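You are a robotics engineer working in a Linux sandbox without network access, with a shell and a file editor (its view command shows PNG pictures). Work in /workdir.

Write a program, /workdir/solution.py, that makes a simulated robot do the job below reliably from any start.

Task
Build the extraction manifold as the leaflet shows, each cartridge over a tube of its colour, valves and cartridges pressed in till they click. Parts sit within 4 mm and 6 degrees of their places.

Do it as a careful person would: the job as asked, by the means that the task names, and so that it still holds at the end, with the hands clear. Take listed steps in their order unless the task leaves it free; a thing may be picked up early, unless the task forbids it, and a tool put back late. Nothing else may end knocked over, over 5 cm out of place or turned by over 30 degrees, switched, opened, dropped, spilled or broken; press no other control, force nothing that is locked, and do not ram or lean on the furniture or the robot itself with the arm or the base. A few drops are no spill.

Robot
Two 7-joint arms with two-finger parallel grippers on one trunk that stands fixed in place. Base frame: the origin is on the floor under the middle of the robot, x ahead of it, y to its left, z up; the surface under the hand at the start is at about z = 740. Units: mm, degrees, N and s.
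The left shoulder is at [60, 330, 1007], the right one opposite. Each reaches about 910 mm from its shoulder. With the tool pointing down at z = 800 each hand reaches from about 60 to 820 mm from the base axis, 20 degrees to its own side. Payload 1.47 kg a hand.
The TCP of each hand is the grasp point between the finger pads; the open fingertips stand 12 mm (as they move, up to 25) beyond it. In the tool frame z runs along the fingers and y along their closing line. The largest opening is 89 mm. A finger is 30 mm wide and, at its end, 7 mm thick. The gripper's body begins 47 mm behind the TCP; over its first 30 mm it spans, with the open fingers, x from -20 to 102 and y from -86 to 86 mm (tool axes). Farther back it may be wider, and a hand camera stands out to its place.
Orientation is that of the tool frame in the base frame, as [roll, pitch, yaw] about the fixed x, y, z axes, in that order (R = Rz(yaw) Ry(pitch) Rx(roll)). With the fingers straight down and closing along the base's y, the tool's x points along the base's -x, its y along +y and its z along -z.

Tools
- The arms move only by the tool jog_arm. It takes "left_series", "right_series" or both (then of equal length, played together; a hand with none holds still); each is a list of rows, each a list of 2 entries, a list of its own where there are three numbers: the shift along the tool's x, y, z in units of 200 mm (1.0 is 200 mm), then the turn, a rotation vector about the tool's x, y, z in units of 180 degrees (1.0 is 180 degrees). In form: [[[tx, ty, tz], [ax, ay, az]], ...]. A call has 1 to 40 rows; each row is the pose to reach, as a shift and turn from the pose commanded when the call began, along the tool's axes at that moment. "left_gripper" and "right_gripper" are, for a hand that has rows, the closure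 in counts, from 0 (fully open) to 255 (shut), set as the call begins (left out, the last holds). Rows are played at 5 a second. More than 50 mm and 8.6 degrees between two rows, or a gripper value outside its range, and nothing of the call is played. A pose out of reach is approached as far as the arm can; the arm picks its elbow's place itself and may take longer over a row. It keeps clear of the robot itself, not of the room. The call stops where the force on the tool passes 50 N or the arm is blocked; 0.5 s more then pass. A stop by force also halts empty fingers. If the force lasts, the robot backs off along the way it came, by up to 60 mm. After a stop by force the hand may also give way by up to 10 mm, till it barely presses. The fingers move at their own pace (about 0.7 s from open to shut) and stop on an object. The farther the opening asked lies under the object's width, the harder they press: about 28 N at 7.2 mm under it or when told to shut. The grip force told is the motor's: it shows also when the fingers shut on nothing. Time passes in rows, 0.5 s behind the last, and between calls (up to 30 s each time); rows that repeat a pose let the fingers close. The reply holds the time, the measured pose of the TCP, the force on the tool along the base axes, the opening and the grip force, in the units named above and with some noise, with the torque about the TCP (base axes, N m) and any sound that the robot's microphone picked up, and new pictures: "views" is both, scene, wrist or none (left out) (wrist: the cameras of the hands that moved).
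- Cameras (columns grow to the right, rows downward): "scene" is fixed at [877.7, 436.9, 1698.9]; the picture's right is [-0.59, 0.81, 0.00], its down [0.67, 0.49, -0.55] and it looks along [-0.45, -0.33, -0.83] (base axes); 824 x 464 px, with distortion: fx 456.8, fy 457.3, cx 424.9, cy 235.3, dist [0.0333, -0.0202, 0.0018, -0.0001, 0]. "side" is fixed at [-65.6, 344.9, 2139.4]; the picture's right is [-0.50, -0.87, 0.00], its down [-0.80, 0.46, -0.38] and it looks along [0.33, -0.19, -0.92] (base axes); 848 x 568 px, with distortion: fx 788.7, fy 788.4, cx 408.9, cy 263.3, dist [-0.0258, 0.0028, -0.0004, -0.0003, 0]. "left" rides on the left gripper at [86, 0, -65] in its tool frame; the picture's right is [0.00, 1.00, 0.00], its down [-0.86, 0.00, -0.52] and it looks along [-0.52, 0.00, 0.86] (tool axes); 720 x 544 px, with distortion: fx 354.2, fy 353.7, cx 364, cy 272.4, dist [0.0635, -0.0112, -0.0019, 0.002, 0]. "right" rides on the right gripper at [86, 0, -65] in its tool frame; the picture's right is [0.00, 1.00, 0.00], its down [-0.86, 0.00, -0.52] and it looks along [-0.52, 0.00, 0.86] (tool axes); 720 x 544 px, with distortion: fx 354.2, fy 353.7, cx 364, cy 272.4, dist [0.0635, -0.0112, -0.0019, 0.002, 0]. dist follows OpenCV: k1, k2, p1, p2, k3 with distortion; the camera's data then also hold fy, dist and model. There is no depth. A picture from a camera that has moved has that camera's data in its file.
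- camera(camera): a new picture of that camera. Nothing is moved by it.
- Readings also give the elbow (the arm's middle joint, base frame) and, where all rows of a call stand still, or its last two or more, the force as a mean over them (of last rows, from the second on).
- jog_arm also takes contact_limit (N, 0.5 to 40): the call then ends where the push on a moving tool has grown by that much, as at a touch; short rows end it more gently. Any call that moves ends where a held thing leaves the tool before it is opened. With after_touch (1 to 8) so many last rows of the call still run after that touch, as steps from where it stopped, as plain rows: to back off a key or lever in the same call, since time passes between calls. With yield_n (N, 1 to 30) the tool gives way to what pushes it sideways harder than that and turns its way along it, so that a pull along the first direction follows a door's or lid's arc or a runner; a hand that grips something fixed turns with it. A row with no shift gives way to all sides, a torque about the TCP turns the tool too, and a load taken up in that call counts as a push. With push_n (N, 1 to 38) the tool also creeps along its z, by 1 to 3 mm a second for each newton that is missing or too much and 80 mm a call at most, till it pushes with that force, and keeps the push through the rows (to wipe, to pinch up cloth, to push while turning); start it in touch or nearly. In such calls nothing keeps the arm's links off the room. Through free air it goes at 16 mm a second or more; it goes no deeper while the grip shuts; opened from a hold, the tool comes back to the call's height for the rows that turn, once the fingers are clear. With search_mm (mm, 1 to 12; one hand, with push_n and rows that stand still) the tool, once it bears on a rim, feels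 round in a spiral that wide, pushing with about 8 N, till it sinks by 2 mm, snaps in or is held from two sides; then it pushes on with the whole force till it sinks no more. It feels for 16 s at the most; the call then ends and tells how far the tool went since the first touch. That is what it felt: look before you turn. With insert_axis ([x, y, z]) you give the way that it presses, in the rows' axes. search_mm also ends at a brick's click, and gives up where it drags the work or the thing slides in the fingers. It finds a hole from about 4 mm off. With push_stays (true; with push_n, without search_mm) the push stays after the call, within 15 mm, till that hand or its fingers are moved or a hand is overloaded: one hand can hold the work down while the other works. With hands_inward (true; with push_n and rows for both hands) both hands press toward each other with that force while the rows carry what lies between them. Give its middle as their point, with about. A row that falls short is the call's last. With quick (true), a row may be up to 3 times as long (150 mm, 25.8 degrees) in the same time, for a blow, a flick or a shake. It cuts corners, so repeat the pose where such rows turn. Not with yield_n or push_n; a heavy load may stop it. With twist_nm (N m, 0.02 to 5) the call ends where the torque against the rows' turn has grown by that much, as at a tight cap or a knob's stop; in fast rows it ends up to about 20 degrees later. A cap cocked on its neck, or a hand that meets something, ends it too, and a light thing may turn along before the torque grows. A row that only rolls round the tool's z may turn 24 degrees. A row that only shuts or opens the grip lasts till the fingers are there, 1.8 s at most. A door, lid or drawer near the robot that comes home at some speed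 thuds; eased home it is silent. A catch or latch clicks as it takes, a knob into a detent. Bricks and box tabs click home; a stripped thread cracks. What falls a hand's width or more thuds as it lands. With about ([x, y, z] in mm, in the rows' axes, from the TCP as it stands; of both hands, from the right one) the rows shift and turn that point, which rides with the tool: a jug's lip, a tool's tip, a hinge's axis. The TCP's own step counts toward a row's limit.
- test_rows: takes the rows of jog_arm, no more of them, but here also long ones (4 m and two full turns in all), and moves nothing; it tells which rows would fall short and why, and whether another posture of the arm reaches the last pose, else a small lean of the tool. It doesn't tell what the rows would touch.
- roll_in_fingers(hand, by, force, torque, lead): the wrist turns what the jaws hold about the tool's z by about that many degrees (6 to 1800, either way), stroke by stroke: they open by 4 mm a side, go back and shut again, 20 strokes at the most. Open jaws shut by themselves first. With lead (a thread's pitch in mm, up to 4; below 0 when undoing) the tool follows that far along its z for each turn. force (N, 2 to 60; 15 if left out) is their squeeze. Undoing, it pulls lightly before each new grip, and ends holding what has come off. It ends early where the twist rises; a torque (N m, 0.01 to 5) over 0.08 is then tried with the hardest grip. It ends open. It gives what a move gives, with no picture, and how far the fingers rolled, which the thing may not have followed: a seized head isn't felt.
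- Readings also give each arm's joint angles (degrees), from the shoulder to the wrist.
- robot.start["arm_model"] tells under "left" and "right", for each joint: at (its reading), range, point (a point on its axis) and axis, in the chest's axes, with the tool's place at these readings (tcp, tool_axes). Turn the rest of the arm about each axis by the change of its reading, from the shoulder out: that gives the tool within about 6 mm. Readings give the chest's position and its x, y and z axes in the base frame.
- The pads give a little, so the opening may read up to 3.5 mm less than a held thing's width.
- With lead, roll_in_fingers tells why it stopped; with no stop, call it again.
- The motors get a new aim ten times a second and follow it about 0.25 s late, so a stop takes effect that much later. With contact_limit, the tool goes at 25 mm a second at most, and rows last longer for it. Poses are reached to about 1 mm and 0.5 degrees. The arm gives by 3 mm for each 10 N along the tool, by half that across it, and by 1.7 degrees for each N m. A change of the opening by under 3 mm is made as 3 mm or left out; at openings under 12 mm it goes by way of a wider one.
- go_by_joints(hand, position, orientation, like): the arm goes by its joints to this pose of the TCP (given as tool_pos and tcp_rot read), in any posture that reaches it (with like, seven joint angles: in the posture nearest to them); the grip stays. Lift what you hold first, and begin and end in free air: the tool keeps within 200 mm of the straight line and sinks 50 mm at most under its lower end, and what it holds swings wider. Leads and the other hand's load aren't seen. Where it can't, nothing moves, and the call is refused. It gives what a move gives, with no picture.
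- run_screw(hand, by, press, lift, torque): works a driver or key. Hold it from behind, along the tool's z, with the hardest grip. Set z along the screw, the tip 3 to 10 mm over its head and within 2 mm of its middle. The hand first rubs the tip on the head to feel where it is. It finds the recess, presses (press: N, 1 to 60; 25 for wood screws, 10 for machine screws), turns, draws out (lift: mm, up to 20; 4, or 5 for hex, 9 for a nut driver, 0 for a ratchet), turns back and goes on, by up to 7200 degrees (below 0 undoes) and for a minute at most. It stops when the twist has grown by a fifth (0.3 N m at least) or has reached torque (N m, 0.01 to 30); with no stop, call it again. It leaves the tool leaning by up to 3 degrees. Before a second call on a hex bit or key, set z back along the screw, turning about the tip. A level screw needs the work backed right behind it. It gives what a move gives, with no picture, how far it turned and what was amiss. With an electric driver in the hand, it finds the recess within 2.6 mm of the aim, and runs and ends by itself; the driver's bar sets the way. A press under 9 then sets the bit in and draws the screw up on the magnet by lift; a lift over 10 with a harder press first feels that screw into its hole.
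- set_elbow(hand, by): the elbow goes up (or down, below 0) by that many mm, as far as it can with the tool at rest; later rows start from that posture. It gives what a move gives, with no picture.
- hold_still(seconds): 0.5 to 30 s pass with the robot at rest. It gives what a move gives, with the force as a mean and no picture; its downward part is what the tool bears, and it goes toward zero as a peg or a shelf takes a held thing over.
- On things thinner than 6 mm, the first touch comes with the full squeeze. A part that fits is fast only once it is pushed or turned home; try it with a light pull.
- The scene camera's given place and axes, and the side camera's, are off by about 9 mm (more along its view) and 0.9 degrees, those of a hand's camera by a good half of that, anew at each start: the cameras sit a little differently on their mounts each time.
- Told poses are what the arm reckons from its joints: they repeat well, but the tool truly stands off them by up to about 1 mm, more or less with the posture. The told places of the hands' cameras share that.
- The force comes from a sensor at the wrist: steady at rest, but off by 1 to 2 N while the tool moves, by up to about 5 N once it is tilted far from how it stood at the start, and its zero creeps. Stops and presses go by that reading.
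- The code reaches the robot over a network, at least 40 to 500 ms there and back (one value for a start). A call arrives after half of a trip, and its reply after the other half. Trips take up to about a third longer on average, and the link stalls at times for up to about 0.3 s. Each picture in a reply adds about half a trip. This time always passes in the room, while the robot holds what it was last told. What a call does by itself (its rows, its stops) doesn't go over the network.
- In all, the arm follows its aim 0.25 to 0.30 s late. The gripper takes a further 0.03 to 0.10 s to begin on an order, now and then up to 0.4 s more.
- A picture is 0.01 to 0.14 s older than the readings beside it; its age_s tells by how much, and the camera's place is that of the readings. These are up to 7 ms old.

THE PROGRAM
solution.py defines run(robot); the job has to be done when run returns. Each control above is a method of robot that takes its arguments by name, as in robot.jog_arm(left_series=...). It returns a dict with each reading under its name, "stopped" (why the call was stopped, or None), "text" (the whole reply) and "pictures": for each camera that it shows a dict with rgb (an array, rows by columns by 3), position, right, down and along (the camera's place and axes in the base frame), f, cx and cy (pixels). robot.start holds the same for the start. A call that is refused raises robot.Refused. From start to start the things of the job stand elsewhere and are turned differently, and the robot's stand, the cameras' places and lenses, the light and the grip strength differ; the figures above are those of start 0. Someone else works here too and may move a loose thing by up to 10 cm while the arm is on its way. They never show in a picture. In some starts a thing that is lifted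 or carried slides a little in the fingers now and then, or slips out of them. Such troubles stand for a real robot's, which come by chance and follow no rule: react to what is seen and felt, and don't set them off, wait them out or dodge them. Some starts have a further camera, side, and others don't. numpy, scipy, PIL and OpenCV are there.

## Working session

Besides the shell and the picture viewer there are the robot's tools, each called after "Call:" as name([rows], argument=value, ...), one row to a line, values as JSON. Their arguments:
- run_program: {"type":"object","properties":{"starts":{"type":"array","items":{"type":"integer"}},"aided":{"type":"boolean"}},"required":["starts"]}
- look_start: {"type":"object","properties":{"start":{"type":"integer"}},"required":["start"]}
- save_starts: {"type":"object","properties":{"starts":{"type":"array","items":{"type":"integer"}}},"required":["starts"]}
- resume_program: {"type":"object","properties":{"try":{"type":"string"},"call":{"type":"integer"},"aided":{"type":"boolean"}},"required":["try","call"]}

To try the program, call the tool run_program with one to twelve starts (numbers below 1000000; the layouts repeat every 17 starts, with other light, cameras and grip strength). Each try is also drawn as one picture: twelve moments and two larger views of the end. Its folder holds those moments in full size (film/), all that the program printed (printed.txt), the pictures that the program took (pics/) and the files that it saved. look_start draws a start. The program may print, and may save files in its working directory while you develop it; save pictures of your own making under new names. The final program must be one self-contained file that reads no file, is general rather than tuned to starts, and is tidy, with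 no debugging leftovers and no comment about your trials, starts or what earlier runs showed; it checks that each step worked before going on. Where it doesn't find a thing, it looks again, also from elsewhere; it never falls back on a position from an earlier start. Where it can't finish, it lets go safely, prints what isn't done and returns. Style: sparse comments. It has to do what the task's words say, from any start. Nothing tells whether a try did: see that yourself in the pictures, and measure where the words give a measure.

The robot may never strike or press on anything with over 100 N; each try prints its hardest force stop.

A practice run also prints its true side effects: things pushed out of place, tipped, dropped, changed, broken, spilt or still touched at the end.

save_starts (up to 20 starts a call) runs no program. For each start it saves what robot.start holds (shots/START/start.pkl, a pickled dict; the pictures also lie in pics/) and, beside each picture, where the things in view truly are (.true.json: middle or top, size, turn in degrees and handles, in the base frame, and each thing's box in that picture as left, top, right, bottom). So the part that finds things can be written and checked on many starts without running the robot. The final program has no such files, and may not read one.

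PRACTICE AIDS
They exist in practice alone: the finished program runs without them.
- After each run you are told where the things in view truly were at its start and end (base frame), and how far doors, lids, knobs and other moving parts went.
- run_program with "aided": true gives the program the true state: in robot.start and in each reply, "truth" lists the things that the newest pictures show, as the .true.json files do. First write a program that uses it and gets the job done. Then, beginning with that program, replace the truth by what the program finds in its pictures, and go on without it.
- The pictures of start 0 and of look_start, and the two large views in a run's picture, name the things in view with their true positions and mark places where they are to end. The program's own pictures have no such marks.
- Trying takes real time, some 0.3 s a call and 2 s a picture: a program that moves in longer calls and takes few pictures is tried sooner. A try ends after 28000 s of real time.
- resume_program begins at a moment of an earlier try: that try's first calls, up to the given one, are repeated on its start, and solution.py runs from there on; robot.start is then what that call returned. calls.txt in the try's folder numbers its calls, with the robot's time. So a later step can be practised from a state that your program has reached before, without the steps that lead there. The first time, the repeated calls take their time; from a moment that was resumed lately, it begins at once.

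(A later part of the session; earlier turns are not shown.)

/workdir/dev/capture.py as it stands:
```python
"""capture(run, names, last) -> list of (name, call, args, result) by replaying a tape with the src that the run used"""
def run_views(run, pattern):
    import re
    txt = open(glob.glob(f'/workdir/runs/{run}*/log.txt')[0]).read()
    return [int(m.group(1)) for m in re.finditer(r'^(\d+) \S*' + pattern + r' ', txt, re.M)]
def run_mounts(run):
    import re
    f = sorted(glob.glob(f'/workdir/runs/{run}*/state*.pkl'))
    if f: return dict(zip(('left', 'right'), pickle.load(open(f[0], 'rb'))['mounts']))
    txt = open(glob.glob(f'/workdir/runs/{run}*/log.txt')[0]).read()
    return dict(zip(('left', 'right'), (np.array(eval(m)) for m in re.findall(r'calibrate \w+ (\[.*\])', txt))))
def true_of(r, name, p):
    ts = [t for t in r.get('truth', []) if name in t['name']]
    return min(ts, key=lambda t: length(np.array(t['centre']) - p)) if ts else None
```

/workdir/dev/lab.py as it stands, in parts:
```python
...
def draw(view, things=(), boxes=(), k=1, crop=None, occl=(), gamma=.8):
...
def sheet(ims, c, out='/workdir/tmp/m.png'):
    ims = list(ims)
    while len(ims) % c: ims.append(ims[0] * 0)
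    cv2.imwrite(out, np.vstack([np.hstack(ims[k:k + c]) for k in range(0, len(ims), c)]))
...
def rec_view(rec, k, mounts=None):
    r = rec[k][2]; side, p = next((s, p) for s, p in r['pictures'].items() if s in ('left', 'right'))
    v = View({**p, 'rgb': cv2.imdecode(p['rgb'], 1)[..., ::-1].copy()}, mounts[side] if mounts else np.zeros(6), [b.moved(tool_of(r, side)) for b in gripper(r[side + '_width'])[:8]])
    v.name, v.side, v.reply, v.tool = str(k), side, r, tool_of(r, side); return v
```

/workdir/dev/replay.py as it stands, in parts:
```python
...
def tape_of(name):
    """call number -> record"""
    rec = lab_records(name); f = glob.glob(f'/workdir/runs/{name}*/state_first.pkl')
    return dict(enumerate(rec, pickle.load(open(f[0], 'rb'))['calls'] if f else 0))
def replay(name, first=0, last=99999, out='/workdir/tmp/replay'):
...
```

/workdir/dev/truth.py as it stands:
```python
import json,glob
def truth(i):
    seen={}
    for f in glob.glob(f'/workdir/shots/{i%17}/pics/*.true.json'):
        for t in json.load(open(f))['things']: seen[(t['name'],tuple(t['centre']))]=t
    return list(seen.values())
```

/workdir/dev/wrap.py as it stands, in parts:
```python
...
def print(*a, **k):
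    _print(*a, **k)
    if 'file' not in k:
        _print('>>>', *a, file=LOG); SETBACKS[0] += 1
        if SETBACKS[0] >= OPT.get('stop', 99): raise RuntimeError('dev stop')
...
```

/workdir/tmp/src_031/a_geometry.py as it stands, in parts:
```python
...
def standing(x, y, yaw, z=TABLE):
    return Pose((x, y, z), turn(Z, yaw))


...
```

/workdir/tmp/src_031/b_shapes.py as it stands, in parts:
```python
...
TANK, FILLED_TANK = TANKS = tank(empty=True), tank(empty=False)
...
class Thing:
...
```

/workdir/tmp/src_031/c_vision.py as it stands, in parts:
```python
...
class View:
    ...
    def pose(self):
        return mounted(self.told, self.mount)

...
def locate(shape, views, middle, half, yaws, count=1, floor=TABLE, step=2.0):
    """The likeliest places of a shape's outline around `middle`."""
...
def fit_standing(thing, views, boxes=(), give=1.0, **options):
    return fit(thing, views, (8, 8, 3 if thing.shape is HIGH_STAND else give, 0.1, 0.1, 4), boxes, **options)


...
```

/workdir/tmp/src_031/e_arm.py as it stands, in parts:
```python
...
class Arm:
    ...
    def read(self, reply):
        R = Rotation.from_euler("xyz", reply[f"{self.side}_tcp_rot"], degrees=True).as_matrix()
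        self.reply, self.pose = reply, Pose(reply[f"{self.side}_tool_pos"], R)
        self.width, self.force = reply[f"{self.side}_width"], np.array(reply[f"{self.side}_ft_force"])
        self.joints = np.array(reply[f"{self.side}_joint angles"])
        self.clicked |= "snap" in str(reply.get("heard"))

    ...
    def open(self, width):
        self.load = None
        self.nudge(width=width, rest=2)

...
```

Call:
run_program(starts=[46,47,48,49,50,56,62,52,58,59,60,54], aided=true)

```text
start 46: the program ran to its end; ended at 2569 s after 1128 calls; force stops 1, the hardest at 50 N; side effects: none; picture: runs/031_start46/film.png
truly, at the start (base frame, mm): manifold tank middle [568.0, 94.0, 796.0], turned 10.0 degrees; collection rack middle [595.0, 345.0, 788.0], turned -99.0 degrees; manifold lid middle [427.0, 382.0, 770.0], turned -80.0 degrees; red collection tube middle [655.0, -210.0, 787.0], turned 90.0 degrees; yellow collection tube middle [655.0, -90.0, 787.0], turned 90.0 degrees; blue collection tube middle [655.0, -290.0, 787.0], turned 90.0 degrees; red collection tube middle [655.0, -130.0, 787.0], turned 90.0 degrees; yellow collection tube middle [655.0, -250.0, 787.0], turned 90.0 degrees; blue collection tube middle [655.0, -170.0, 787.0], turned 90.0 degrees; slip valve middle [443.0, 35.0, 745.0], turned -19.0 degrees; slip valve middle [388.0, -381.0, 748.0], turned 146.0 degrees; slip valve middle [473.0, -34.0, 745.0], turned 148.0 degrees; slip valve middle [374.0, -274.0, 745.0], turned 107.0 degrees; slip valve middle [475.0, -322.0, 745.0], turned 71.0 degrees; slip valve middle [609.0, -369.0, 748.0], turned 116.0 degrees; red sorbent cartridge middle [796.0, -325.0, 749.0], turned 120.0 degrees
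truly, at the end (base frame, mm): manifold tank middle [568.0, 93.0, 796.0], turned 10.0 degrees; collection rack middle [566.0, 108.0, 799.0], turned -170.0 degrees; manifold lid middle [567.0, 108.0, 858.0], turned -170.0 degrees; red collection tube middle [525.0, 76.0, 797.0], turned 42.0 degrees; yellow collection tube middle [562.0, 132.0, 797.0], turned 45.0 degrees; blue collection tube middle [607.0, 139.0, 797.0], turned 103.0 degrees; red collection tube middle [517.0, 124.0, 797.0], turned -102.0 degrees; yellow collection tube middle [570.0, 84.0, 797.0], turned 54.0 degrees; blue collection tube middle [616.0, 91.0, 797.0], turned 111.0 degrees; slip valve middle [563.0, 128.0, 874.0], turned 10.0 degrees; slip valve middle [518.0, 120.0, 874.0], turned 10.0 degrees; slip valve middle [526.0, 73.0, 874.0], turned 11.0 degrees; slip valve middle [571.0, 81.0, 874.0], turned 10.0 degrees; slip valve middle [617.0, 89.0, 874.0], turned 9.0 degrees; slip valve middle [608.0, 136.0, 874.0], turned 10.0 degrees; red sorbent cartridge middle [525.0, 76.0, 921.0], turned -93.0 degrees
Setback: no blue tube is to be had
Setback: no blue tube is to be had
Setback: no blue tube is to be had
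calls 1128 real 3270 cpu 404

start 47: the program ran to its end; ended at 1990 s after 953 calls; force stops 1, the hardest at 50 N; side effects: none; picture: runs/031_start47/film.png
truly, at the start (base frame, mm): manifold tank middle [546.0, 167.0, 796.0], turned -177.0 degrees; collection rack middle [529.0, 387.0, 788.0], turned -95.0 degrees; manifold lid middle [341.0, 374.0, 770.0], turned -52.0 degrees; red collection tube middle [555.0, -160.0, 787.0], turned 90.0 degrees; yellow collection tube middle [555.0, -40.0, 787.0], turned 90.0 degrees; blue collection tube middle [555.0, -240.0, 787.0], turned 90.0 degrees; red collection tube middle [555.0, -80.0, 787.0], turned 90.0 degrees; yellow collection tube middle [555.0, -200.0, 787.0], turned 90.0 degrees; blue collection tube middle [555.0, -120.0, 787.0], turned 90.0 degrees; slip valve middle [644.0, -120.0, 745.0], turned 153.0 degrees; slip valve middle [367.0, 194.0, 748.0], turned 77.0 degrees; slip valve middle [544.0, -298.0, 748.0], turned 116.0 degrees; slip valve middle [707.0, -152.0, 748.0], turned 169.0 degrees; slip valve middle [297.0, 12.0, 748.0], turned 74.0 degrees; slip valve middle [269.0, -247.0, 745.0], turned 95.0 degrees; red sorbent cartridge middle [492.0, -138.0, 749.0], turned -102.0 degrees
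truly, at the end (base frame, mm): manifold tank middle [546.0, 167.0, 796.0], turned -177.0 degrees; collection rack middle [545.0, 151.0, 799.0], turned -177.0 degrees; manifold lid middle [547.0, 153.0, 858.0], turned -177.0 degrees; red collection tube middle [590.0, 177.0, 797.0], turned 168.0 degrees; yellow collection tube middle [547.0, 126.0, 797.0], turned 39.0 degrees; blue collection tube middle [497.0, 172.0, 797.0], turned -98.0 degrees; red collection tube middle [592.0, 129.0, 797.0], turned 74.0 degrees; yellow collection tube middle [544.0, 175.0, 797.0], turned 50.0 degrees; blue collection tube middle [501.0, 125.0, 797.0], turned 76.0 degrees; slip valve middle [548.0, 132.0, 874.0], turned -177.0 degrees; slip valve middle [503.0, 130.0, 874.0], turned -179.0 degrees; slip valve middle [592.0, 183.0, 874.0], turned -177.0 degrees; slip valve middle [594.0, 135.0, 874.0], turned -177.0 degrees; slip valve middle [500.0, 178.0, 874.0], turned -178.0 degrees; slip valve middle [546.0, 180.0, 874.0], turned -177.0 degrees; red sorbent cartridge middle [592.0, 179.0, 921.0], turned 24.0 degrees
calls 953 real 2592 cpu 240

start 48: the program ran to its end; ended at 1827 s after 658 calls; force stops 0; side effects: none; picture: runs/031_start48/film.png
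truly, at the start (base frame, mm): manifold tank middle [550.0, 202.0, 796.0], turned 2.0 degrees; collection rack middle [616.0, 462.0, 788.0], turned -146.0 degrees; manifold lid middle [429.0, 441.0, 770.0], turned 74.0 degrees; red collection tube middle [655.0, -110.0, 787.0], turned 90.0 degrees; yellow collection tube middle [655.0, 10.0, 787.0], turned 90.0 degrees; blue collection tube middle [655.0, -190.0, 787.0], turned 90.0 degrees; red collection tube middle [655.0, -30.0, 787.0], turned 90.0 degrees; yellow collection tube middle [655.0, -150.0, 787.0], turned 90.0 degrees; blue collection tube middle [655.0, -70.0, 787.0], turned 90.0 degrees; slip valve middle [357.0, 48.0, 745.0], turned 117.0 degrees; slip valve middle [366.0, 208.0, 748.0], turned -60.0 degrees; slip valve middle [356.0, -82.0, 748.0], turned 145.0 degrees; slip valve middle [392.0, 97.0, 745.0], turned 130.0 degrees; slip valve middle [483.0, -154.0, 745.0], turned 120.0 degrees; slip valve middle [730.0, -168.0, 748.0], turned -4.0 degrees; red sorbent cartridge middle [710.0, -11.0, 754.0], turned 7.0 degrees
truly, at the end (base frame, mm): manifold tank middle [550.0, 202.0, 796.0], turned 2.0 degrees; collection rack middle [551.0, 217.0, 799.0], turned -178.0 degrees; manifold lid middle [551.0, 216.0, 858.0], turned 2.0 degrees; red collection tube middle [506.0, 192.0, 797.0], turned 17.0 degrees; yellow collection tube middle [550.0, 241.0, 797.0], turned 30.0 degrees; blue collection tube middle [598.0, 195.0, 797.0], turned 103.0 degrees; red collection tube middle [504.0, 240.0, 797.0], turned 123.0 degrees; yellow collection tube middle [552.0, 194.0, 797.0], turned 41.0 degrees; blue collection tube middle [596.0, 242.0, 797.0], turned -174.0 degrees; slip valve middle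 [168.0, 148.0, 55.0], turned 30.0 degrees; slip valve middle [504.0, 235.0, 875.0], turned 2.0 degrees; slip valve middle [550.0, 237.0, 875.0], turned 2.0 degrees; slip valve middle [505.0, 187.0, 875.0], turned 1.0 degrees; slip valve middle [552.0, 188.0, 875.0], turned 2.0 degrees; slip valve middle [596.0, 238.0, 875.0], turned 2.0 degrees; red sorbent cartridge middle [710.0, -13.0, 754.0], turned -62.0 degrees
Setback: the valve slipped out of the right hand
Setback: the valve slipped out of the right hand
Setback: no valve is to be had
Setback: no valve is to be had
Setback: no valve is to be had
Setback: no valve is to be had
Setback: no valve is to be had
Setback: no valve is to be had
Not done: the valve is not put in
Not done: the red cartridge is not put in
 print(f"Not done: the {step} is {flaw}")
    ~~~~~^^^^^^^^^^^^^^^^^^^^^^^^^^^^^^^^^^^
  File "solution.py", line 1975, in print
    if SETBACKS[0] >= OPT.get('stop', 99): raise RuntimeError('dev stop')
                                           ^^^^^^^^^^^^^^^^^^^^^^^^^^^^^^
RuntimeError: dev stop

calls 658 real 2476 cpu 326

start 49: the program ran to its end; ended at 1889 s after 726 calls; force stops 2, the hardest at 50 N; side effects: none; picture: runs/031_start49/film.png
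truly, at the start (base frame, mm): manifold tank middle [524.0, 216.0, 796.0], turned -101.0 degrees; collection rack middle [568.0, 465.0, 788.0], turned 109.0 degrees; manifold lid middle [385.0, 479.0, 770.0], turned -86.0 degrees; red collection tube middle [605.0, -60.0, 787.0], turned 90.0 degrees; yellow collection tube middle [605.0, 60.0, 787.0], turned 90.0 degrees; blue collection tube middle [605.0, -140.0, 787.0], turned 90.0 degrees; red collection tube middle [605.0, 20.0, 787.0], turned 90.0 degrees; yellow collection tube middle [605.0, -100.0, 787.0], turned 90.0 degrees; blue collection tube middle [605.0, -20.0, 787.0], turned 90.0 degrees; slip valve middle [396.0, 248.0, 748.0], turned -66.0 degrees; slip valve middle [674.0, 262.0, 745.0], turned -109.0 degrees; slip valve middle [434.0, -44.0, 748.0], turned 146.0 degrees; slip valve middle [365.0, 187.0, 745.0], turned -25.0 degrees; slip valve middle [300.0, -76.0, 745.0], turned -15.0 degrees; slip valve middle [307.0, -182.0, 748.0], turned 104.0 degrees; red sorbent cartridge middle [365.0, 133.0, 749.0], turned 52.0 degrees
truly, at the end (base frame, mm): manifold tank middle [524.0, 216.0, 796.0], turned -101.0 degrees; collection rack middle [539.0, 213.0, 799.0], turned 78.0 degrees; manifold lid middle [539.0, 214.0, 858.0], turned -101.0 degrees; red collection tube middle [526.0, 263.0, 797.0], turned 114.0 degrees; yellow collection tube middle [562.0, 208.0, 797.0], turned 104.0 degrees; blue collection tube middle [506.0, 172.0, 797.0], turned -30.0 degrees; red collection tube middle [572.0, 253.0, 797.0], turned 108.0 degrees; yellow collection tube middle [516.0, 218.0, 797.0], turned 117.0 degrees; blue collection tube middle [552.0, 162.0, 797.0], turned 111.0 degrees; slip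 valve middle [483.0, 636.0, 749.0], turned 168.0 degrees; slip valve middle [568.0, 255.0, 875.0], turned -110.0 degrees; slip valve middle [479.0, -25.0, 791.0], turned -155.0 degrees; slip valve middle [521.0, 265.0, 875.0], turned -105.0 degrees; slip valve middle [559.0, 209.0, 875.0], turned -97.0 degrees; slip valve middle [550.0, 165.0, 875.0], turned -102.0 degrees; red sorbent cartridge middle [365.0, 133.0, 749.0], turned 52.0 degrees
Setback: the tank is out of reach
Setback: the valve slipped out of the left hand
Setback: the left arm found no free way
Setback: the valve slipped out of the right hand
Setback: no valve is to be had
Setback: no valve is to be had
Setback: no valve is to be had
Setback: no valve is to be had
Setback: no valve is to be had
Not done: the valve is not put in
 print(f"Not done: the {step} is {flaw}")
    ~~~~~^^^^^^^^^^^^^^^^^^^^^^^^^^^^^^^^^^^
  File "solution.py", line 1975, in print
    if SETBACKS[0] >= OPT.get('stop', 99): raise RuntimeError('dev stop')
                                           ^^^^^^^^^^^^^^^^^^^^^^^^^^^^^^
RuntimeError: dev stop

calls 726 real 2530 cpu 406

start 50: the program ran to its end; ended at 2455 s after 1034 calls; force stops 0; side effects: none; picture: runs/031_start50/film.png
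truly, at the start (base frame, mm): manifold tank middle [444.0, 159.0, 796.0], turned -148.0 degrees; collection rack middle [589.0, 347.0, 788.0], turned -171.0 degrees; manifold lid middle [389.0, 454.0, 770.0], turned -46.0 degrees; red collection tube middle [605.0, -160.0, 787.0], turned 90.0 degrees; yellow collection tube middle [605.0, -40.0, 787.0], turned 90.0 degrees; blue collection tube middle [605.0, -240.0, 787.0], turned 90.0 degrees; red collection tube middle [605.0, -80.0, 787.0], turned 90.0 degrees; yellow collection tube middle [605.0, -200.0, 787.0], turned 90.0 degrees; blue collection tube middle [605.0, -120.0, 787.0], turned 90.0 degrees; slip valve middle [317.0, -10.0, 745.0], turned 54.0 degrees; slip valve middle [307.0, -187.0, 745.0], turned 144.0 degrees; slip valve middle [654.0, 138.0, 748.0], turned -18.0 degrees; slip valve middle [409.0, 17.0, 748.0], turned -151.0 degrees; slip valve middle [510.0, 15.0, 748.0], turned -149.0 degrees; slip valve middle [429.0, -172.0, 745.0], turned 157.0 degrees; red sorbent cartridge middle [643.0, 49.0, 749.0], turned 45.0 degrees
truly, at the end (base frame, mm): manifold tank middle [444.0, 159.0, 796.0], turned -148.0 degrees; collection rack middle [452.0, 147.0, 799.0], turned -148.0 degrees; manifold lid middle [452.0, 146.0, 858.0], turned -148.0 degrees; red collection tube middle [479.0, 191.0, 797.0], turned -136.0 degrees; yellow collection tube middle [464.0, 127.0, 797.0], turned 66.0 degrees; blue collection tube middle [401.0, 143.0, 797.0], turned -42.0 degrees; red collection tube middle [504.0, 150.0, 797.0], turned 99.0 degrees; yellow collection tube middle [440.0, 167.0, 797.0], turned 76.0 degrees; blue collection tube middle [426.0, 102.0, 797.0], turned 41.0 degrees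; slip valve middle [424.0, 104.0, 874.0], turned -147.0 degrees; slip valve middle [463.0, 129.0, 874.0], turned -148.0 degrees; slip valve middle [502.0, 153.0, 874.0], turned -148.0 degrees; slip valve middle [477.0, 194.0, 874.0], turned -148.0 degrees; slip valve middle [438.0, 169.0, 875.0], turned -147.0 degrees; slip valve middle [399.0, 145.0, 874.0], turned -148.0 degrees; red sorbent cartridge middle [478.0, 191.0, 921.0], turned -52.0 degrees
Setback: the left camera could not be calibrated
Setback: the left camera could not be calibrated
Setback: the left camera could not be calibrated
Setback: the left camera could not be calibrated
calls 1034 real 2831 cpu 264

start 56: the program ran to its end; ended at 2672 s after 1130 calls; force stops 0; side effects: none; picture: runs/031_start56/film.png
truly, at the start (base frame, mm): manifold tank middle [487.0, 300.0, 796.0], turned -104.0 degrees; collection rack middle [643.0, 509.0, 788.0], turned 105.0 degrees; manifold lid middle [466.0, 552.0, 770.0], turned 100.0 degrees; red collection tube middle [697.0, -13.0, 787.0], turned 97.0 degrees; yellow collection tube middle [682.0, 106.0, 787.0], turned 97.0 degrees; blue collection tube middle [706.0, -93.0, 787.0], turned 97.0 degrees; red collection tube middle [687.0, 66.0, 787.0], turned 97.0 degrees; yellow collection tube middle [701.0, -53.0, 787.0], turned 97.0 degrees; blue collection tube middle [692.0, 27.0, 787.0], turned 97.0 degrees; slip valve middle [719.0, 354.0, 748.0], turned -162.0 degrees; slip valve middle [351.0, -87.0, 745.0], turned 61.0 degrees; slip valve middle [683.0, 203.0, 745.0], turned 125.0 degrees; slip valve middle [440.0, 169.0, 745.0], turned -18.0 degrees; slip valve middle [477.0, -101.0, 746.0], turned 6.0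 degrees; slip valve middle [479.0, 40.0, 748.0], turned 165.0 degrees; red sorbent cartridge middle [606.0, 109.0, 749.0], turned 85.0 degrees
truly, at the end (base frame, mm): manifold tank middle [487.0, 300.0, 796.0], turned -104.0 degrees; collection rack middle [500.0, 295.0, 799.0], turned 76.0 degrees; manifold lid middle [502.0, 296.0, 858.0], turned 77.0 degrees; red collection tube middle [488.0, 345.0, 797.0], turned -98.0 degrees; yellow collection tube middle [523.0, 289.0, 797.0], turned 103.0 degrees; blue collection tube middle [465.0, 256.0, 797.0], turned -4.0 degrees; red collection tube middle [534.0, 333.0, 797.0], turned 85.0 degrees; yellow collection tube middle [476.0, 300.0, 797.0], turned 114.0 degrees; blue collection tube middle [511.0, 244.0, 797.0], turned 78.0 degrees; slip valve middle [532.0, 336.0, 874.0], turned -105.0 degrees; slip valve middle [522.0, 291.0, 874.0], turned -105.0 degrees; slip valve middle [486.0, 347.0, 874.0], turned -102.0 degrees; slip valve middle [511.0, 246.0, 874.0], turned -104.0 degrees; slip valve middle [475.0, 302.0, 874.0], turned -104.0 degrees; slip valve middle [464.0, 257.0, 874.0], turned -104.0 degrees; red sorbent cartridge middle [536.0, 335.0, 921.0], turned -29.0 degrees
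Setback: no blue tube is to be had
Setback: no blue tube is to be had
Setback: no blue tube is to be had
Setback: no blue tube is to be had
Setback: no blue tube is to be had
calls 1130 real 3322 cpu 453

start 62: the program ran to its end; ended at 1667 s after 584 calls; force stops 0; side effects: none; picture: runs/031_start62/film.png
truly, at the start (base frame, mm): manifold tank middle [550.0, 290.0, 796.0], turned -91.0 degrees; collection rack middle [554.0, 528.0, 788.0], turned 113.0 degrees; manifold lid middle [354.0, 533.0, 770.0], turned -42.0 degrees; red collection tube middle [586.0, 40.0, 787.0], turned 91.0 degrees; yellow collection tube middle [585.0, 160.0, 787.0], turned 91.0 degrees; blue collection tube middle [587.0, -40.0, 787.0], turned 91.0 degrees; red collection tube middle [585.0, 120.0, 787.0], turned 91.0 degrees; yellow collection tube middle [586.0, 0.0, 787.0], turned 91.0 degrees; blue collection tube middle [586.0, 80.0, 787.0], turned 91.0 degrees; slip valve middle [385.0, 3.0, 748.0], turned 135.0 degrees; slip valve middle [380.0, 367.0, 748.0], turned -69.0 degrees; slip valve middle [258.0, -71.0, 745.0], turned 97.0 degrees; slip valve middle [409.0, 188.0, 748.0], turned 90.0 degrees; slip valve middle [306.0, 209.0, 745.0], turned 28.0 degrees; slip valve middle [537.0, -171.0, 748.0], turned 125.0 degrees; red sorbent cartridge middle [399.0, 273.0, 749.0], turned -107.0 degrees
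truly, at the end (base frame, mm): manifold tank middle [550.0, 290.0, 796.0], turned -91.0 degrees; collection rack middle [566.0, 289.0, 799.0], turned 89.0 degrees; manifold lid middle [565.0, 290.0, 858.0], turned -90.0 degrees; red collection tube middle [543.0, 335.0, 797.0], turned 119.0 degrees; yellow collection tube middle [591.0, 289.0, 797.0], turned 108.0 degrees; blue collection tube middle [542.0, 243.0, 797.0], turned 126.0 degrees; red collection tube middle [591.0, 335.0, 797.0], turned 111.0 degrees; yellow collection tube middle [542.0, 289.0, 797.0], turned 122.0 degrees; blue collection tube middle [590.0, 243.0, 797.0], turned 115.0 degrees; slip valve middle [385.0, 3.0, 748.0], turned 135.0 degrees; slip valve middle [380.0, 367.0, 748.0], turned -69.0 degrees; slip valve middle [258.0, -71.0, 745.0], turned 97.0 degrees; slip valve middle [470.0, -208.0, 749.0], turned 42.0 degrees; slip valve middle [585.0, 290.0, 875.0], turned -82.0 degrees; slip valve middle [586.0, 337.0, 875.0], turned -98.0 degrees; red sorbent cartridge middle [399.0, 273.0, 749.0], turned -107.0 degrees
Setback: the lid slipped out of the left hand
Setback: the tank is out of reach
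Setback: the valve slipped out of the left hand
Setback: the tank is out of reach
Setback: the tank is out of reach
Setback: the tank is out of reach
Setback: the tank is out of reach
Not done: the valve is not put in
Not done: the valve is not put in
Not done: the valve is not put in
 print(f"Not done: the {step} is {flaw}")
    ~~~~~^^^^^^^^^^^^^^^^^^^^^^^^^^^^^^^^^^^
  File "solution.py", line 1975, in print
    if SETBACKS[0] >= OPT.get('stop', 99): raise RuntimeError('dev stop')
                                           ^^^^^^^^^^^^^^^^^^^^^^^^^^^^^^
RuntimeError: dev stop

calls 584 real 2165 cpu 282

start 52: the program ran to its end; ended at 2557 s after 1071 calls; force stops 1, the hardest at 50 N; side effects: none; picture: runs/031_start52/film.png
truly, at the start (base frame, mm): manifold tank middle [456.0, 174.0, 796.0], turned 176.0 degrees; collection rack middle [538.0, 355.0, 788.0], turned -50.0 degrees; manifold lid middle [354.0, 420.0, 770.0], turned -86.0 degrees; red collection tube middle [586.0, -143.0, 787.0], turned 90.0 degrees; yellow collection tube middle [586.0, -23.0, 787.0], turned 90.0 degrees; blue collection tube middle [586.0, -223.0, 787.0], turned 90.0 degrees; red collection tube middle [586.0, -63.0, 787.0], turned 90.0 degrees; yellow collection tube middle [586.0, -183.0, 787.0], turned 90.0 degrees; blue collection tube middle [586.0, -103.0, 787.0], turned 90.0 degrees; slip valve middle [660.0, 237.0, 748.0], turned -130.0 degrees; slip valve middle [291.0, -142.0, 748.0], turned 146.0 degrees; slip valve middle [433.0, 8.0, 748.0], turned 2.0 degrees; slip valve middle [314.0, -87.0, 748.0], turned 152.0 degrees; slip valve middle [376.0, -249.0, 748.0], turned -91.0 degrees; slip valve middle [324.0, -226.0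, 748.0], turned -179.0 degrees; red sorbent cartridge middle [657.0, 53.0, 749.0], turned 78.0 degrees
truly, at the end (base frame, mm): manifold tank middle [456.0, 174.0, 796.0], turned 176.0 degrees; collection rack middle [454.0, 160.0, 799.0], turned 176.0 degrees; manifold lid middle [456.0, 159.0, 858.0], turned 176.0 degrees; red collection tube middle [501.0, 181.0, 797.0], turned -171.0 degrees; yellow collection tube middle [452.0, 136.0, 797.0], turned 31.0 degrees; blue collection tube middle [410.0, 187.0, 797.0], turned -107.0 degrees; red collection tube middle [498.0, 133.0, 797.0], turned 64.0 degrees; yellow collection tube middle [455.0, 183.0, 797.0], turned 41.0 degrees; blue collection tube middle [406.0, 139.0, 797.0], turned 67.0 degrees; slip valve middle [500.0, 135.0, 874.0], turned 176.0 degrees; slip valve middle [409.0, 141.0, 874.0], turned 176.0 degrees; slip valve middle [412.0, 189.0, 875.0], turned 176.0 degrees; slip valve middle [455.0, 138.0, 875.0], turned 176.0 degrees; slip valve middle [458.0, 186.0, 875.0], turned 177.0 degrees; slip valve middle [504.0, 183.0, 874.0], turned 176.0 degrees; red sorbent cartridge middle [503.0, 179.0, 921.0], turned -100.0 degrees
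Setback: the right hand does not hold the valve as it should
Setback: the right hand did not get hold of the valve
calls 1071 real 2995 cpu 354

start 58: the program ran to its end; ended at 2563 s after 1015 calls; force stops 0; side effects: none; picture: runs/031_start58/film.png
truly, at the start (base frame, mm): manifold tank middle [559.0, 179.0, 796.0], turned 159.0 degrees; collection rack middle [694.0, 443.0, 788.0], turned 87.0 degrees; manifold lid middle [476.0, 469.0, 770.0], turned 35.0 degrees; red collection tube middle [640.0, -104.0, 787.0], turned 94.0 degrees; yellow collection tube middle [631.0, 15.0, 787.0], turned 94.0 degrees; blue collection tube middle [646.0, -184.0, 787.0], turned 94.0 degrees; red collection tube middle [634.0, -25.0, 787.0], turned 94.0 degrees; yellow collection tube middle [643.0, -144.0, 787.0], turned 94.0 degrees; blue collection tube middle [637.0, -64.0, 787.0], turned 94.0 degrees; slip valve middle [464.0, 312.0, 748.0], turned -29.0 degrees; slip valve middle [754.0, 70.0, 748.0], turned 79.0 degrees; slip valve middle [486.0, 21.0, 748.0], turned 133.0 degrees; slip valve middle [417.0, 231.0, 748.0], turned 132.0 degrees; slip valve middle [478.0, -152.0, 745.0], turned 168.0 degrees; slip valve middle [368.0, -211.0, 748.0], turned -4.0 degrees; red sorbent cartridge middle [434.0, -286.0, 749.0], turned 3.0 degrees
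truly, at the end (base frame, mm): manifold tank middle [559.0, 179.0, 796.0], turned 159.0 degrees; collection rack middle [552.0, 165.0, 799.0], turned 160.0 degrees; manifold lid middle [554.0, 165.0, 858.0], turned 159.0 degrees; red collection tube middle [603.0, 172.0, 797.0], turned 140.0 degrees; yellow collection tube middle [544.0, 143.0, 797.0], turned 12.0 degrees; blue collection tube middle [517.0, 204.0, 797.0], turned -124.0 degrees; red collection tube middle [588.0, 127.0, 797.0], turned 46.0 degrees; yellow collection tube middle [561.0, 188.0, 797.0], turned -158.0 degrees; blue collection tube middle [501.0, 159.0, 797.0], turned -11.0 degrees; slip valve middle [590.0, 130.0, 875.0], turned 161.0 degrees; slip valve middle [607.0, 174.0, 874.0], turned 159.0 degrees; slip valve middle [564.0, 191.0, 874.0], turned 159.0 degrees; slip valve middle [547.0, 146.0, 874.0], turned 159.0 degrees; slip valve middle [521.0, 207.0, 874.0], turned 159.0 degrees; slip valve middle [504.0, 162.0, 874.0], turned 159.0 degrees; red sorbent cartridge middle [588.0, 126.0, 921.0], turned -112.0 degrees
Setback: the tank is not to be seen
calls 1015 real 3020 cpu 302

start 59: the program ran to its end; ended at 2159 s after 1018 calls; force stops 1, the hardest at 50 N; side effects: none; picture: runs/031_start59/film.png
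truly, at the start (base frame, mm): manifold tank middle [504.0, 180.0, 796.0], turned 59.0 degrees; collection rack middle [690.0, 405.0, 788.0], turned -177.0 degrees; manifold lid middle [466.0, 417.0, 770.0], turned 72.0 degrees; red collection tube middle [649.0, -153.0, 787.0], turned 92.0 degrees; yellow collection tube middle [645.0, -33.0, 787.0], turned 92.0 degrees; blue collection tube middle [652.0, -233.0, 787.0], turned 92.0 degrees; red collection tube middle [646.0, -73.0, 787.0], turned 92.0 degrees; yellow collection tube middle [650.0, -193.0, 787.0], turned 92.0 degrees; blue collection tube middle [648.0, -113.0, 787.0], turned 92.0 degrees; slip valve middle [357.0, 31.0, 745.0], turned 80.0 degrees; slip valve middle [479.0, 6.0, 748.0], turned -170.0 degrees; slip valve middle [429.0, 33.0, 745.0], turned -16.0 degrees; slip valve middle [391.0, -159.0, 745.0], turned 179.0 degrees; slip valve middle [365.0, 105.0, 748.0], turned 22.0 degrees; slip valve middle [528.0, -324.0, 748.0], turned -113.0 degrees; red sorbent cartridge middle [436.0, -360.0, 749.0], turned 138.0 degrees
truly, at the end (base frame, mm): manifold tank middle [505.0, 179.0, 796.0], turned 59.0 degrees; collection rack middle [492.0, 185.0, 799.0], turned 59.0 degrees; manifold lid middle [493.0, 186.0, 858.0], turned 59.0 degrees; red collection tube middle [489.0, 133.0, 797.0], turned 71.0 degrees; yellow collection tube middle [472.0, 198.0, 797.0], turned 93.0 degrees; blue collection tube middle [537.0, 212.0, 797.0], turned 135.0 degrees; red collection tube middle [448.0, 157.0, 797.0], turned -54.0 degrees; yellow collection tube middle [513.0, 172.0, 797.0], turned 104.0 degrees; blue collection tube middle [496.0, 237.0, 797.0], turned -111.0 degrees; slip valve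 middle [475.0, 197.0, 874.0], turned 60.0 degrees; slip valve middle [516.0, 172.0, 874.0], turned 60.0 degrees; slip valve middle [493.0, 133.0, 874.0], turned 59.0 degrees; slip valve middle [540.0, 212.0, 874.0], turned 61.0 degrees; slip valve middle [499.0, 236.0, 874.0], turned 59.0 degrees; slip valve middle [452.0, 157.0, 874.0], turned 57.0 degrees; red sorbent cartridge middle [449.0, 159.0, 921.0], turned -43.0 degrees
Setback: the left arm found no free way
calls 1018 real 2801 cpu 289

start 60: the program ran to its end; ended at 2379 s after 992 calls; force stops 0; side effects: none; picture: runs/031_start60/film.png
truly, at the start (base frame, mm): manifold tank middle [371.0, 257.0, 796.0], turned -169.0 degrees; collection rack middle [557.0, 351.0, 788.0], turned -78.0 degrees; manifold lid middle [452.0, 573.0, 770.0], turned 113.0 degrees; red collection tube middle [555.0, -60.0, 787.0], turned 90.0 degrees; yellow collection tube middle [555.0, 60.0, 787.0], turned 90.0 degrees; blue collection tube middle [555.0, -140.0, 787.0], turned 90.0 degrees; red collection tube middle [555.0, 20.0, 787.0], turned 90.0 degrees; yellow collection tube middle [555.0, -100.0, 787.0], turned 90.0 degrees; blue collection tube middle [555.0, -20.0, 787.0], turned 90.0 degrees; slip valve middle [579.0, 180.0, 745.0], turned 43.0 degrees; slip valve middle [251.0, -95.0, 745.0], turned 23.0 degrees; slip valve middle [677.0, 42.0, 748.0], turned -80.0 degrees; slip valve middle [289.0, -246.0, 748.0], turned 95.0 degrees; slip valve middle [391.0, -105.0, 745.0], turned -84.0 degrees; slip valve middle [258.0, -159.0, 745.0], turned 149.0 degrees; red sorbent cartridge middle [661.0, -12.0, 749.0], turned 40.0 degrees
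truly, at the end (base frame, mm): manifold tank middle [370.0, 257.0, 796.0], turned -169.0 degrees; collection rack middle [372.0, 244.0, 799.0], turned -169.0 degrees; manifold lid middle [374.0, 243.0, 858.0], turned 11.0 degrees; red collection tube middle [413.0, 277.0, 797.0], turned 80.0 degrees; yellow collection tube middle [377.0, 220.0, 797.0], turned 40.0 degrees; blue collection tube middle [323.0, 259.0, 797.0], turned 85.0 degrees; red collection tube middle [422.0, 229.0, 797.0], turned 74.0 degrees; yellow collection tube middle [367.0, 267.0, 797.0], turned 54.0 degrees; blue collection tube middle [331.0, 211.0, 797.0], turned 77.0 degrees; slip valve middle [378.0, 223.0, 874.0], turned -168.0 degrees; slip valve middle [333.0, 214.0, 874.0], turned -168.0 degrees; slip valve middle [369.0, 270.0, 874.0], turned -169.0 degrees; slip valve middle [423.0, 232.0, 874.0], turned -169.0 degrees; slip valve middle [324.0, 261.0, 874.0], turned -168.0 degrees; slip valve middle [414.0, 279.0, 874.0], turned -168.0 degrees; red sorbent cartridge middle [424.0, 229.0, 921.0], turned -63.0 degrees
Setback: the lid slipped out of the left hand
Setback: the right hand does not hold the valve as it should
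calls 992 real 2948 cpu 293

start 54: the program ran to its end; ended at 819 s after 222 calls; force stops 0; side effects: none; picture: runs/031_start54/film.png
truly, at the start (base frame, mm): manifold tank middle [390.0, 263.0, 796.0], turned 16.0 degrees; collection rack middle [662.0, 440.0, 788.0], turned 31.0 degrees; manifold lid middle [380.0, 510.0, 770.0], turned 131.0 degrees; red collection tube middle [595.0, -133.0, 787.0], turned 86.0 degrees; yellow collection tube middle [604.0, -14.0, 787.0], turned 86.0 degrees; blue collection tube middle [589.0, -213.0, 787.0], turned 86.0 degrees; red collection tube middle [601.0, -54.0, 787.0], turned 86.0 degrees; yellow collection tube middle [592.0, -173.0, 787.0], turned 86.0 degrees; blue collection tube middle [598.0, -94.0, 787.0], turned 86.0 degrees; slip valve middle [535.0, 245.0, 748.0], turned -64.0 degrees; slip valve middle [622.0, 150.0, 748.0], turned -34.0 degrees; slip valve middle [319.0, -191.0, 748.0], turned 70.0 degrees; slip valve middle [415.0, -267.0, 745.0], turned 91.0 degrees; slip valve middle [472.0, 97.0, 748.0], turned 76.0 degrees; slip valve middle [300.0, -83.0, 745.0], turned 162.0 degrees; red sorbent cartridge middle [640.0, 237.0, 749.0], turned 142.0 degrees
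truly, at the end (base frame, mm): manifold tank middle [390.0, 263.0, 796.0], turned 16.0 degrees; collection rack middle [662.0, 440.0, 788.0], turned 31.0 degrees; manifold lid middle [380.0, 510.0, 770.0], turned 131.0 degrees; red collection tube middle [595.0, -133.0, 787.0], turned 86.0 degrees; yellow collection tube middle [604.0, -14.0, 787.0], turned 86.0 degrees; blue collection tube middle [589.0, -213.0, 787.0], turned 86.0 degrees; red collection tube middle [601.0, -54.0, 787.0], turned 86.0 degrees; yellow collection tube middle [592.0, -173.0, 787.0], turned 86.0 degrees; blue collection tube middle [598.0, -94.0, 787.0], turned 86.0 degrees; slip valve middle [535.0, 245.0, 748.0], turned -64.0 degrees; slip valve middle [622.0, 150.0, 748.0], turned -34.0 degrees; slip valve middle [319.0, -191.0, 748.0], turned 70.0 degrees; slip valve middle [415.0, -267.0, 745.0], turned 91.0 degrees; slip valve middle [472.0, 97.0, 748.0], turned 76.0 degrees; slip valve middle [300.0, -83.0, 745.0], turned 162.0 degrees; red sorbent cartridge middle [640.0, 237.0, 749.0], turned 142.0 degrees
Setback: the tank is not to be seen
Setback: the tank is not to be seen
Setback: the tank is not to be seen
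Setback: the rack is not to be seen
Setback: the tank is not to be seen
Setback: the tank is not to be seen
Setback: the tank is not to be seen
Setback: the tank is not to be seen
Setback: the tank is not to be seen
Setback: the tank is not to be seen
", line 1865, in persist
    print("Setback:", setback)
    ~~~~~^^^^^^^^^^^^^^^^^^^^^
  File "solution.py", line 1975, in print
    if SETBACKS[0] >= OPT.get('stop', 99): raise RuntimeError('dev stop')
                                           ^^^^^^^^^^^^^^^^^^^^^^^^^^^^^^
RuntimeError: dev stop

calls 222 real 1763 cpu 433
```

```bash
cd /workdir; cat dev/brief.sh; ls runs/031_start54; grep -v '^[0-9]' runs/031_start54/log.txt | cut -c1-260 | head -60
```

```text
#!/bin/bash
# brief.sh RUN : the notable lines of a log
grep -E "^  #|^>>>|heard|REFUSED|stopped|Error|File" /workdir/runs/$1/log.txt | grep -vE "find_again (stand|valve stand|lid|tank) .*moved \[ ?-?0\.[0-9]? +-?0\.|# state" | sed -E 's/ ax \[[^]]*\] x \[[^]]*\]//; s/ +/ /g; s/^ # //' | cut -c1-${2:-170}
calls.txt
film
film.png
log.txt
pics
printed.txt
rec.pkl
rec00101.pkl
rec00208.pkl
solution.py
  # calibrate True [4.68, -3.05, -0.46, -1.17, 0.23, 0.3]
  # calibrate True [-3.39, -1.87, -2.32, 0.12, -0.06, -0.35]
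>>> Setback: the tank is not to be seen
>>> Setback: the tank is not to be seen
>>> Setback: the tank is not to be seen
>>> Setback: the rack is not to be seen
>>> Setback: the tank is not to be seen
>>> Setback: the tank is not to be seen
>>> Setback: the tank is not to be seen
>>> Setback: the tank is not to be seen
>>> Setback: the tank is not to be seen
>>> Setback: the tank is not to be seen
Traceback (most recent call last):
  File "solution.py", line 1861, in persist
    self.survey()
    ~~~~~~~~~~~^^
  File "<string>", line 16, in logged
  File "solution.py", line 1403, in survey
    raise Setback(f"the {shape.name} is not to be seen")
<run_path>.Setback: the tank is not to be seen

During handling of the above exception, another exception occurred:

Traceback (most recent call last):
  File "solution.py", line 2017, in run
    try: plain_run(Recorder(robot, tape))
         ~~~~~~~~~^^^^^^^^^^^^^^^^^^^^^^^
  File "solution.py", line 1910, in run
    job.persist(job.clear)
    ~~~~~~~~~~~^^^^^^^^^^^
  File "solution.py", line 2006, in _new_persist
    return _persist(job, action, *args)
  File "solution.py", line 1865, in persist
    print("Setback:", setback)
    ~~~~~^^^^^^^^^^^^^^^^^^^^^
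  File "solution.py", line 1975, in print
    if SETBACKS[0] >= OPT.get('stop', 99): raise RuntimeError('dev stop')
                                           ^^^^^^^^^^^^^^^^^^^^^^^^^^^^^^
RuntimeError: dev stop
```

```bash
cd /workdir && cat dev/replay.py dev/lab.py 2>/dev/null | head -150; cat dev/stats.py
```

```text
"""exec this, then job = replay(RUN, first_state_call or None, last_call): replays a tape offline with the current src."""
import os, sys, glob
exec(open('/workdir/dev/lab.py').read()); lab_records = records
def tape_of(name):
    """call number -> record"""
    rec = lab_records(name); f = glob.glob(f'/workdir/runs/{name}*/state_first.pkl')
    return dict(enumerate(rec, pickle.load(open(f[0], 'rb'))['calls'] if f else 0))
def replay(name, first=0, last=99999, out='/workdir/tmp/replay'):
    global REPLAY
    os.makedirs(out, exist_ok=True); os.chdir(out); REPLAY = None
    if 'Recorder' not in globals(): exec(open('/workdir/dev/wrap.py').read(), globals())
    T = tape_of(name); CALLS[0] = first; STATE.clear()
    if first: STATE.update(pickle.load(open((glob.glob(f'/workdir/runs/{name}*/state{first}.pkl') + glob.glob(f'/workdir/runs/{name}*/state_first.pkl'))[0], 'rb')))
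    tape = [T[k] for k in sorted(T) if first <= k <= last]
    tape[0] = ('start', {}, {**T[min(T)][2], **tape[0][2]})
    job = Job(Recorder(None, tape, '/dev/null'))
    try: job.build()
    except EndOfTape: pass
    except Exception: traceback.print_exc()
    os.chdir('/workdir'); job.M = {a.side: a.mount for a in job.arms}; job.T = T; return job
exec(open('/workdir/dev/capture.py').read())
import glob, pickle, sys, time, json
sys.path.insert(0, '/workdir/dev')
for _f in sorted(glob.glob('/workdir/src/*.py')): exec(compile(open(_f).read(), _f, 'exec'))
np.set_printoptions(precision=2, suppress=True, linewidth=200)
from truth import truth
def load(name, mounts):
    d = pickle.load(open(name + '.pkl', 'rb')); d['rgb'] = cv2.imread(name + '.png')[..., ::-1].copy(); r = d['reply']
    side = min(('left', 'right'), key=lambda s: length(np.array(r[s + '_tool_pos']) - d['position']) if s + '_tool_pos' in r else 1e9)
    side = d.get('side', side)
    tool = Pose(r[side + '_tool_pos'], Rotation.from_euler('xyz', r[side + '_tcp_rot'], degrees=True).as_matrix())
    v = View(d, mounts[side], [b.moved(tool) for b in gripper(r[side + '_width'])[:8]])
    v.tool, v.side, v.name, v.reply = tool, side, name.split('/')[-1], r
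    return v
def load_start(i):
    mounts = {'left': np.zeros(6), 'right': np.zeros(6)}
    return {f.split('/')[-1][:-4]: load(f[:-4], mounts) for f in sorted(glob.glob(f'/workdir/data/{i}/*.pkl'))}, mounts
def draw(view, things=(), boxes=(), k=1, crop=None, occl=(), gamma=.8):
    im = cv2.resize((255 * (view.rgb[..., ::-1] / 255.) ** gamma).astype(np.uint8), None, fx=k, fy=k, interpolation=cv2.INTER_CUBIC)
    px = lambda uv: tuple(np.round((np.array(uv) + .5) * k - .5).astype(int).clip(-9999, 9999).tolist())
    for b in boxes:
        c = np.array(list(itertools.product((-1, 1), repeat=3))); uv = view.project(b.pose(c * b.half))
        for i in range(8):
            for j in range(i):
                if (c[i] != c[j]).sum() == 1: cv2.line(im, px(uv[i]), px(uv[j]), (0, 255, 255), 1)
    for t in things:
        m = match_edges(view, t, t.pose, 1, occl)
        if m is None: continue
        for uv, c in zip(view.project(t.pose(m[0])), m[3]): cv2.circle(im, px(uv), 1, (255, 255, 0) if c > .5 else (255, 0, 255), -1)
    if crop is not None:
        c = px(view.project(np.array(crop[0], float))); im = cv2.getRectSubPix(im, (crop[1], crop[1]), (float(c[0]), float(c[1])))
    cv2.putText(im, view.name, (3, 12), 0, .4, (0, 255, 0)); return im
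def sheet(ims, c, out='/workdir/tmp/m.png'):
    ims = list(ims)
    while len(ims) % c: ims.append(ims[0] * 0)
    cv2.imwrite(out, np.vstack([np.hstack(ims[k:k + c]) for k in range(0, len(ims), c)]))
def load_all(i):
    V, M = load_start(i); MM = pickle.load(open('/workdir/tmp/mounts.pkl', 'rb'))
    for s in M: M[s][:] = MM[i][s]
    shapes = {s.name: s for s in (LEAFLET, LOW_STAND, HIGH_STAND, LID, RACK, TANK)}
    return V, M, [Thing(shapes[n], Pose(p, R)) for n, p, R in pickle.load(open('/workdir/tmp/scenes.pkl', 'rb'))[i]]
def load_rods(i):
    shapes = {s.name: s for s in (VALVE, CARTRIDGE, TUBE)}
    return [Thing(shapes[n], Pose(p, R), c) for n, p, R, c in pickle.load(open(f'/workdir/tmp/rods{i}.pkl', 'rb'))]
def roll_of(t):
    return heading(frame(t.pose.R[:, 2], Z).T @ t.pose.R[:, 0])
def records(run):
    out = []
    for name in sorted(glob.glob(glob.glob(f'/workdir/runs/{run}*/log.txt')[0][:-7] + 'rec*.pkl')):
        with open(name, 'rb') as f:
            while True:
                try: out.append(pickle.load(f))
                except EOFError: break
    return out
def tool_of(r, side): return Pose(r[side + '_tool_pos'], Rotation.from_euler('xyz', r[side + '_tcp_rot'], degrees=True).as_matrix())
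def rec_view(rec, k, mounts=None):
    r = rec[k][2]; side, p = next((s, p) for s, p in r['pictures'].items() if s in ('left', 'right'))
    v = View({**p, 'rgb': cv2.imdecode(p['rgb'], 1)[..., ::-1].copy()}, mounts[side] if mounts else np.zeros(6), [b.moved(tool_of(r, side)) for b in gripper(r[side + '_width'])[:8]])
    v.name, v.side, v.reply, v.tool = str(k), side, r, tool_of(r, side); return v
import sys,re,glob,numpy as np
np.set_printoptions(precision=1,suppress=True,linewidth=200)
for f in sorted(sum((glob.glob(f'/workdir/runs/{a}*/log.txt') for a in sys.argv[1:]),[])):
    t=open(f).read(); print(f.split('/')[-2])
    def errs(key):
        return np.array([[float(x) for x in m.split()] for m in re.findall(r'# '+key+r'.*?TRUE err \[([^\]]*)\]',t)]).reshape(-1,3)
    for key in ('measure_offered','measure_held','find_again lid','find_again tank','inspect_rod valve','inspect_rod \w+ tube'):
        e=errs(key)
        if len(e): print('   ',key,len(e),np.median(e,0),e.std(0))
    s=np.array([[float(x) for x in m.split()] for m in re.findall(r'measure_held valve.*tipshift \[([^\]]*)\]',t)]).reshape(-1,3)
    if len(s): print('    tipshift valve',s[:,0],s[:,1])
    s=np.array([[float(x) for x in m.split()] for m in re.findall(r'measure_held \w+ cart.*tipshift \[([^\]]*)\]',t)]).reshape(-1,3)
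    if len(s): print('    tipshift cart',s[:,0],s[:,1])
    print('    put valve tilt',re.findall(r'put =+valve.*tilt (\d+)',t),'press',re.findall(r'press height (\S+) click (\w)',t))
```

```bash
cd /workdir && cat dev/capture.py; cat > tmp/a1.py <<'E'
exec(open('/workdir/dev/replay.py').read())
T=tape_of('031_start54')
M={'left':np.array([4.68, -3.05, -0.46, -1.17, 0.23, 0.3]),'right':np.array([-3.39, -1.87, -2.32, 0.12, -0.06, -0.35])}
ks=[k for k in T if k and not isinstance(T[k][2],str) and T[k][2]['pictures']]
V=[rec_view(T,k,M) for k in ks[:18]]
high=[v for v in V if v.pose.p[2]>1100]
print([v.name for v in high])
tank=Thing(TANK,standing(390-15*np.sin(np.radians(16)),263+15*np.cos(np.radians(16)),16))
t=fit_standing(tank,high); print(t.pose.p,t.pose.yaw,t.support,t.seen)
for v in high:
    t1=fit_standing(t,[v]); print(v.name,t1.support,t1.seen)
sheet([draw(v,[t]) for v in high[:4]],2)
for g in locate(TANK,high,(520,110),(320,540),np.arange(0.,180,3),6): print(g.pose.p,g.pose.yaw)
E
python3 tmp/a1.py
```

```text
"""capture(run, names, last) -> list of (name, call, args, result) by replaying a tape with the src that the run used"""
def run_views(run, pattern):
    import re
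    txt = open(glob.glob(f'/workdir/runs/{run}*/log.txt')[0]).read()
    return [int(m.group(1)) for m in re.finditer(r'^(\d+) \S*' + pattern + r' ', txt, re.M)]
def run_mounts(run):
    import re
    f = sorted(glob.glob(f'/workdir/runs/{run}*/state*.pkl'))
    if f: return dict(zip(('left', 'right'), pickle.load(open(f[0], 'rb'))['mounts']))
    txt = open(glob.glob(f'/workdir/runs/{run}*/log.txt')[0]).read()
    return dict(zip(('left', 'right'), (np.array(eval(m)) for m in re.findall(r'calibrate \w+ (\[.*\])', txt))))
def true_of(r, name, p):
    ts = [t for t in r.get('truth', []) if name in t['name']]
    return min(ts, key=lambda t: length(np.array(t['centre']) - p)) if ts else None
['3', '5', '7', '9', '24', '26', '28', '30']
[386.66 277.53 740.48] 16.189132387616393 0.26232862466280854 635
3 0.2975401268519204 192
5 0.45598468475089715 150
7 0.19985323841574276 72
9 0.3121199256423405 68
24 0.0 0
26 0.8030193816269724 111
28 0.9130434782608695 46
30 0.0 0
[388. 278. 740.] 14.999999999999998
[368. 248. 740.] 105.00000000000001
[420. 262. 740.] 105.00000000000001
[356. 292. 740.] 105.00000000000001
[424. 288. 740.] 14.999999999999998
[408. 308. 740.] 105.00000000000001
```

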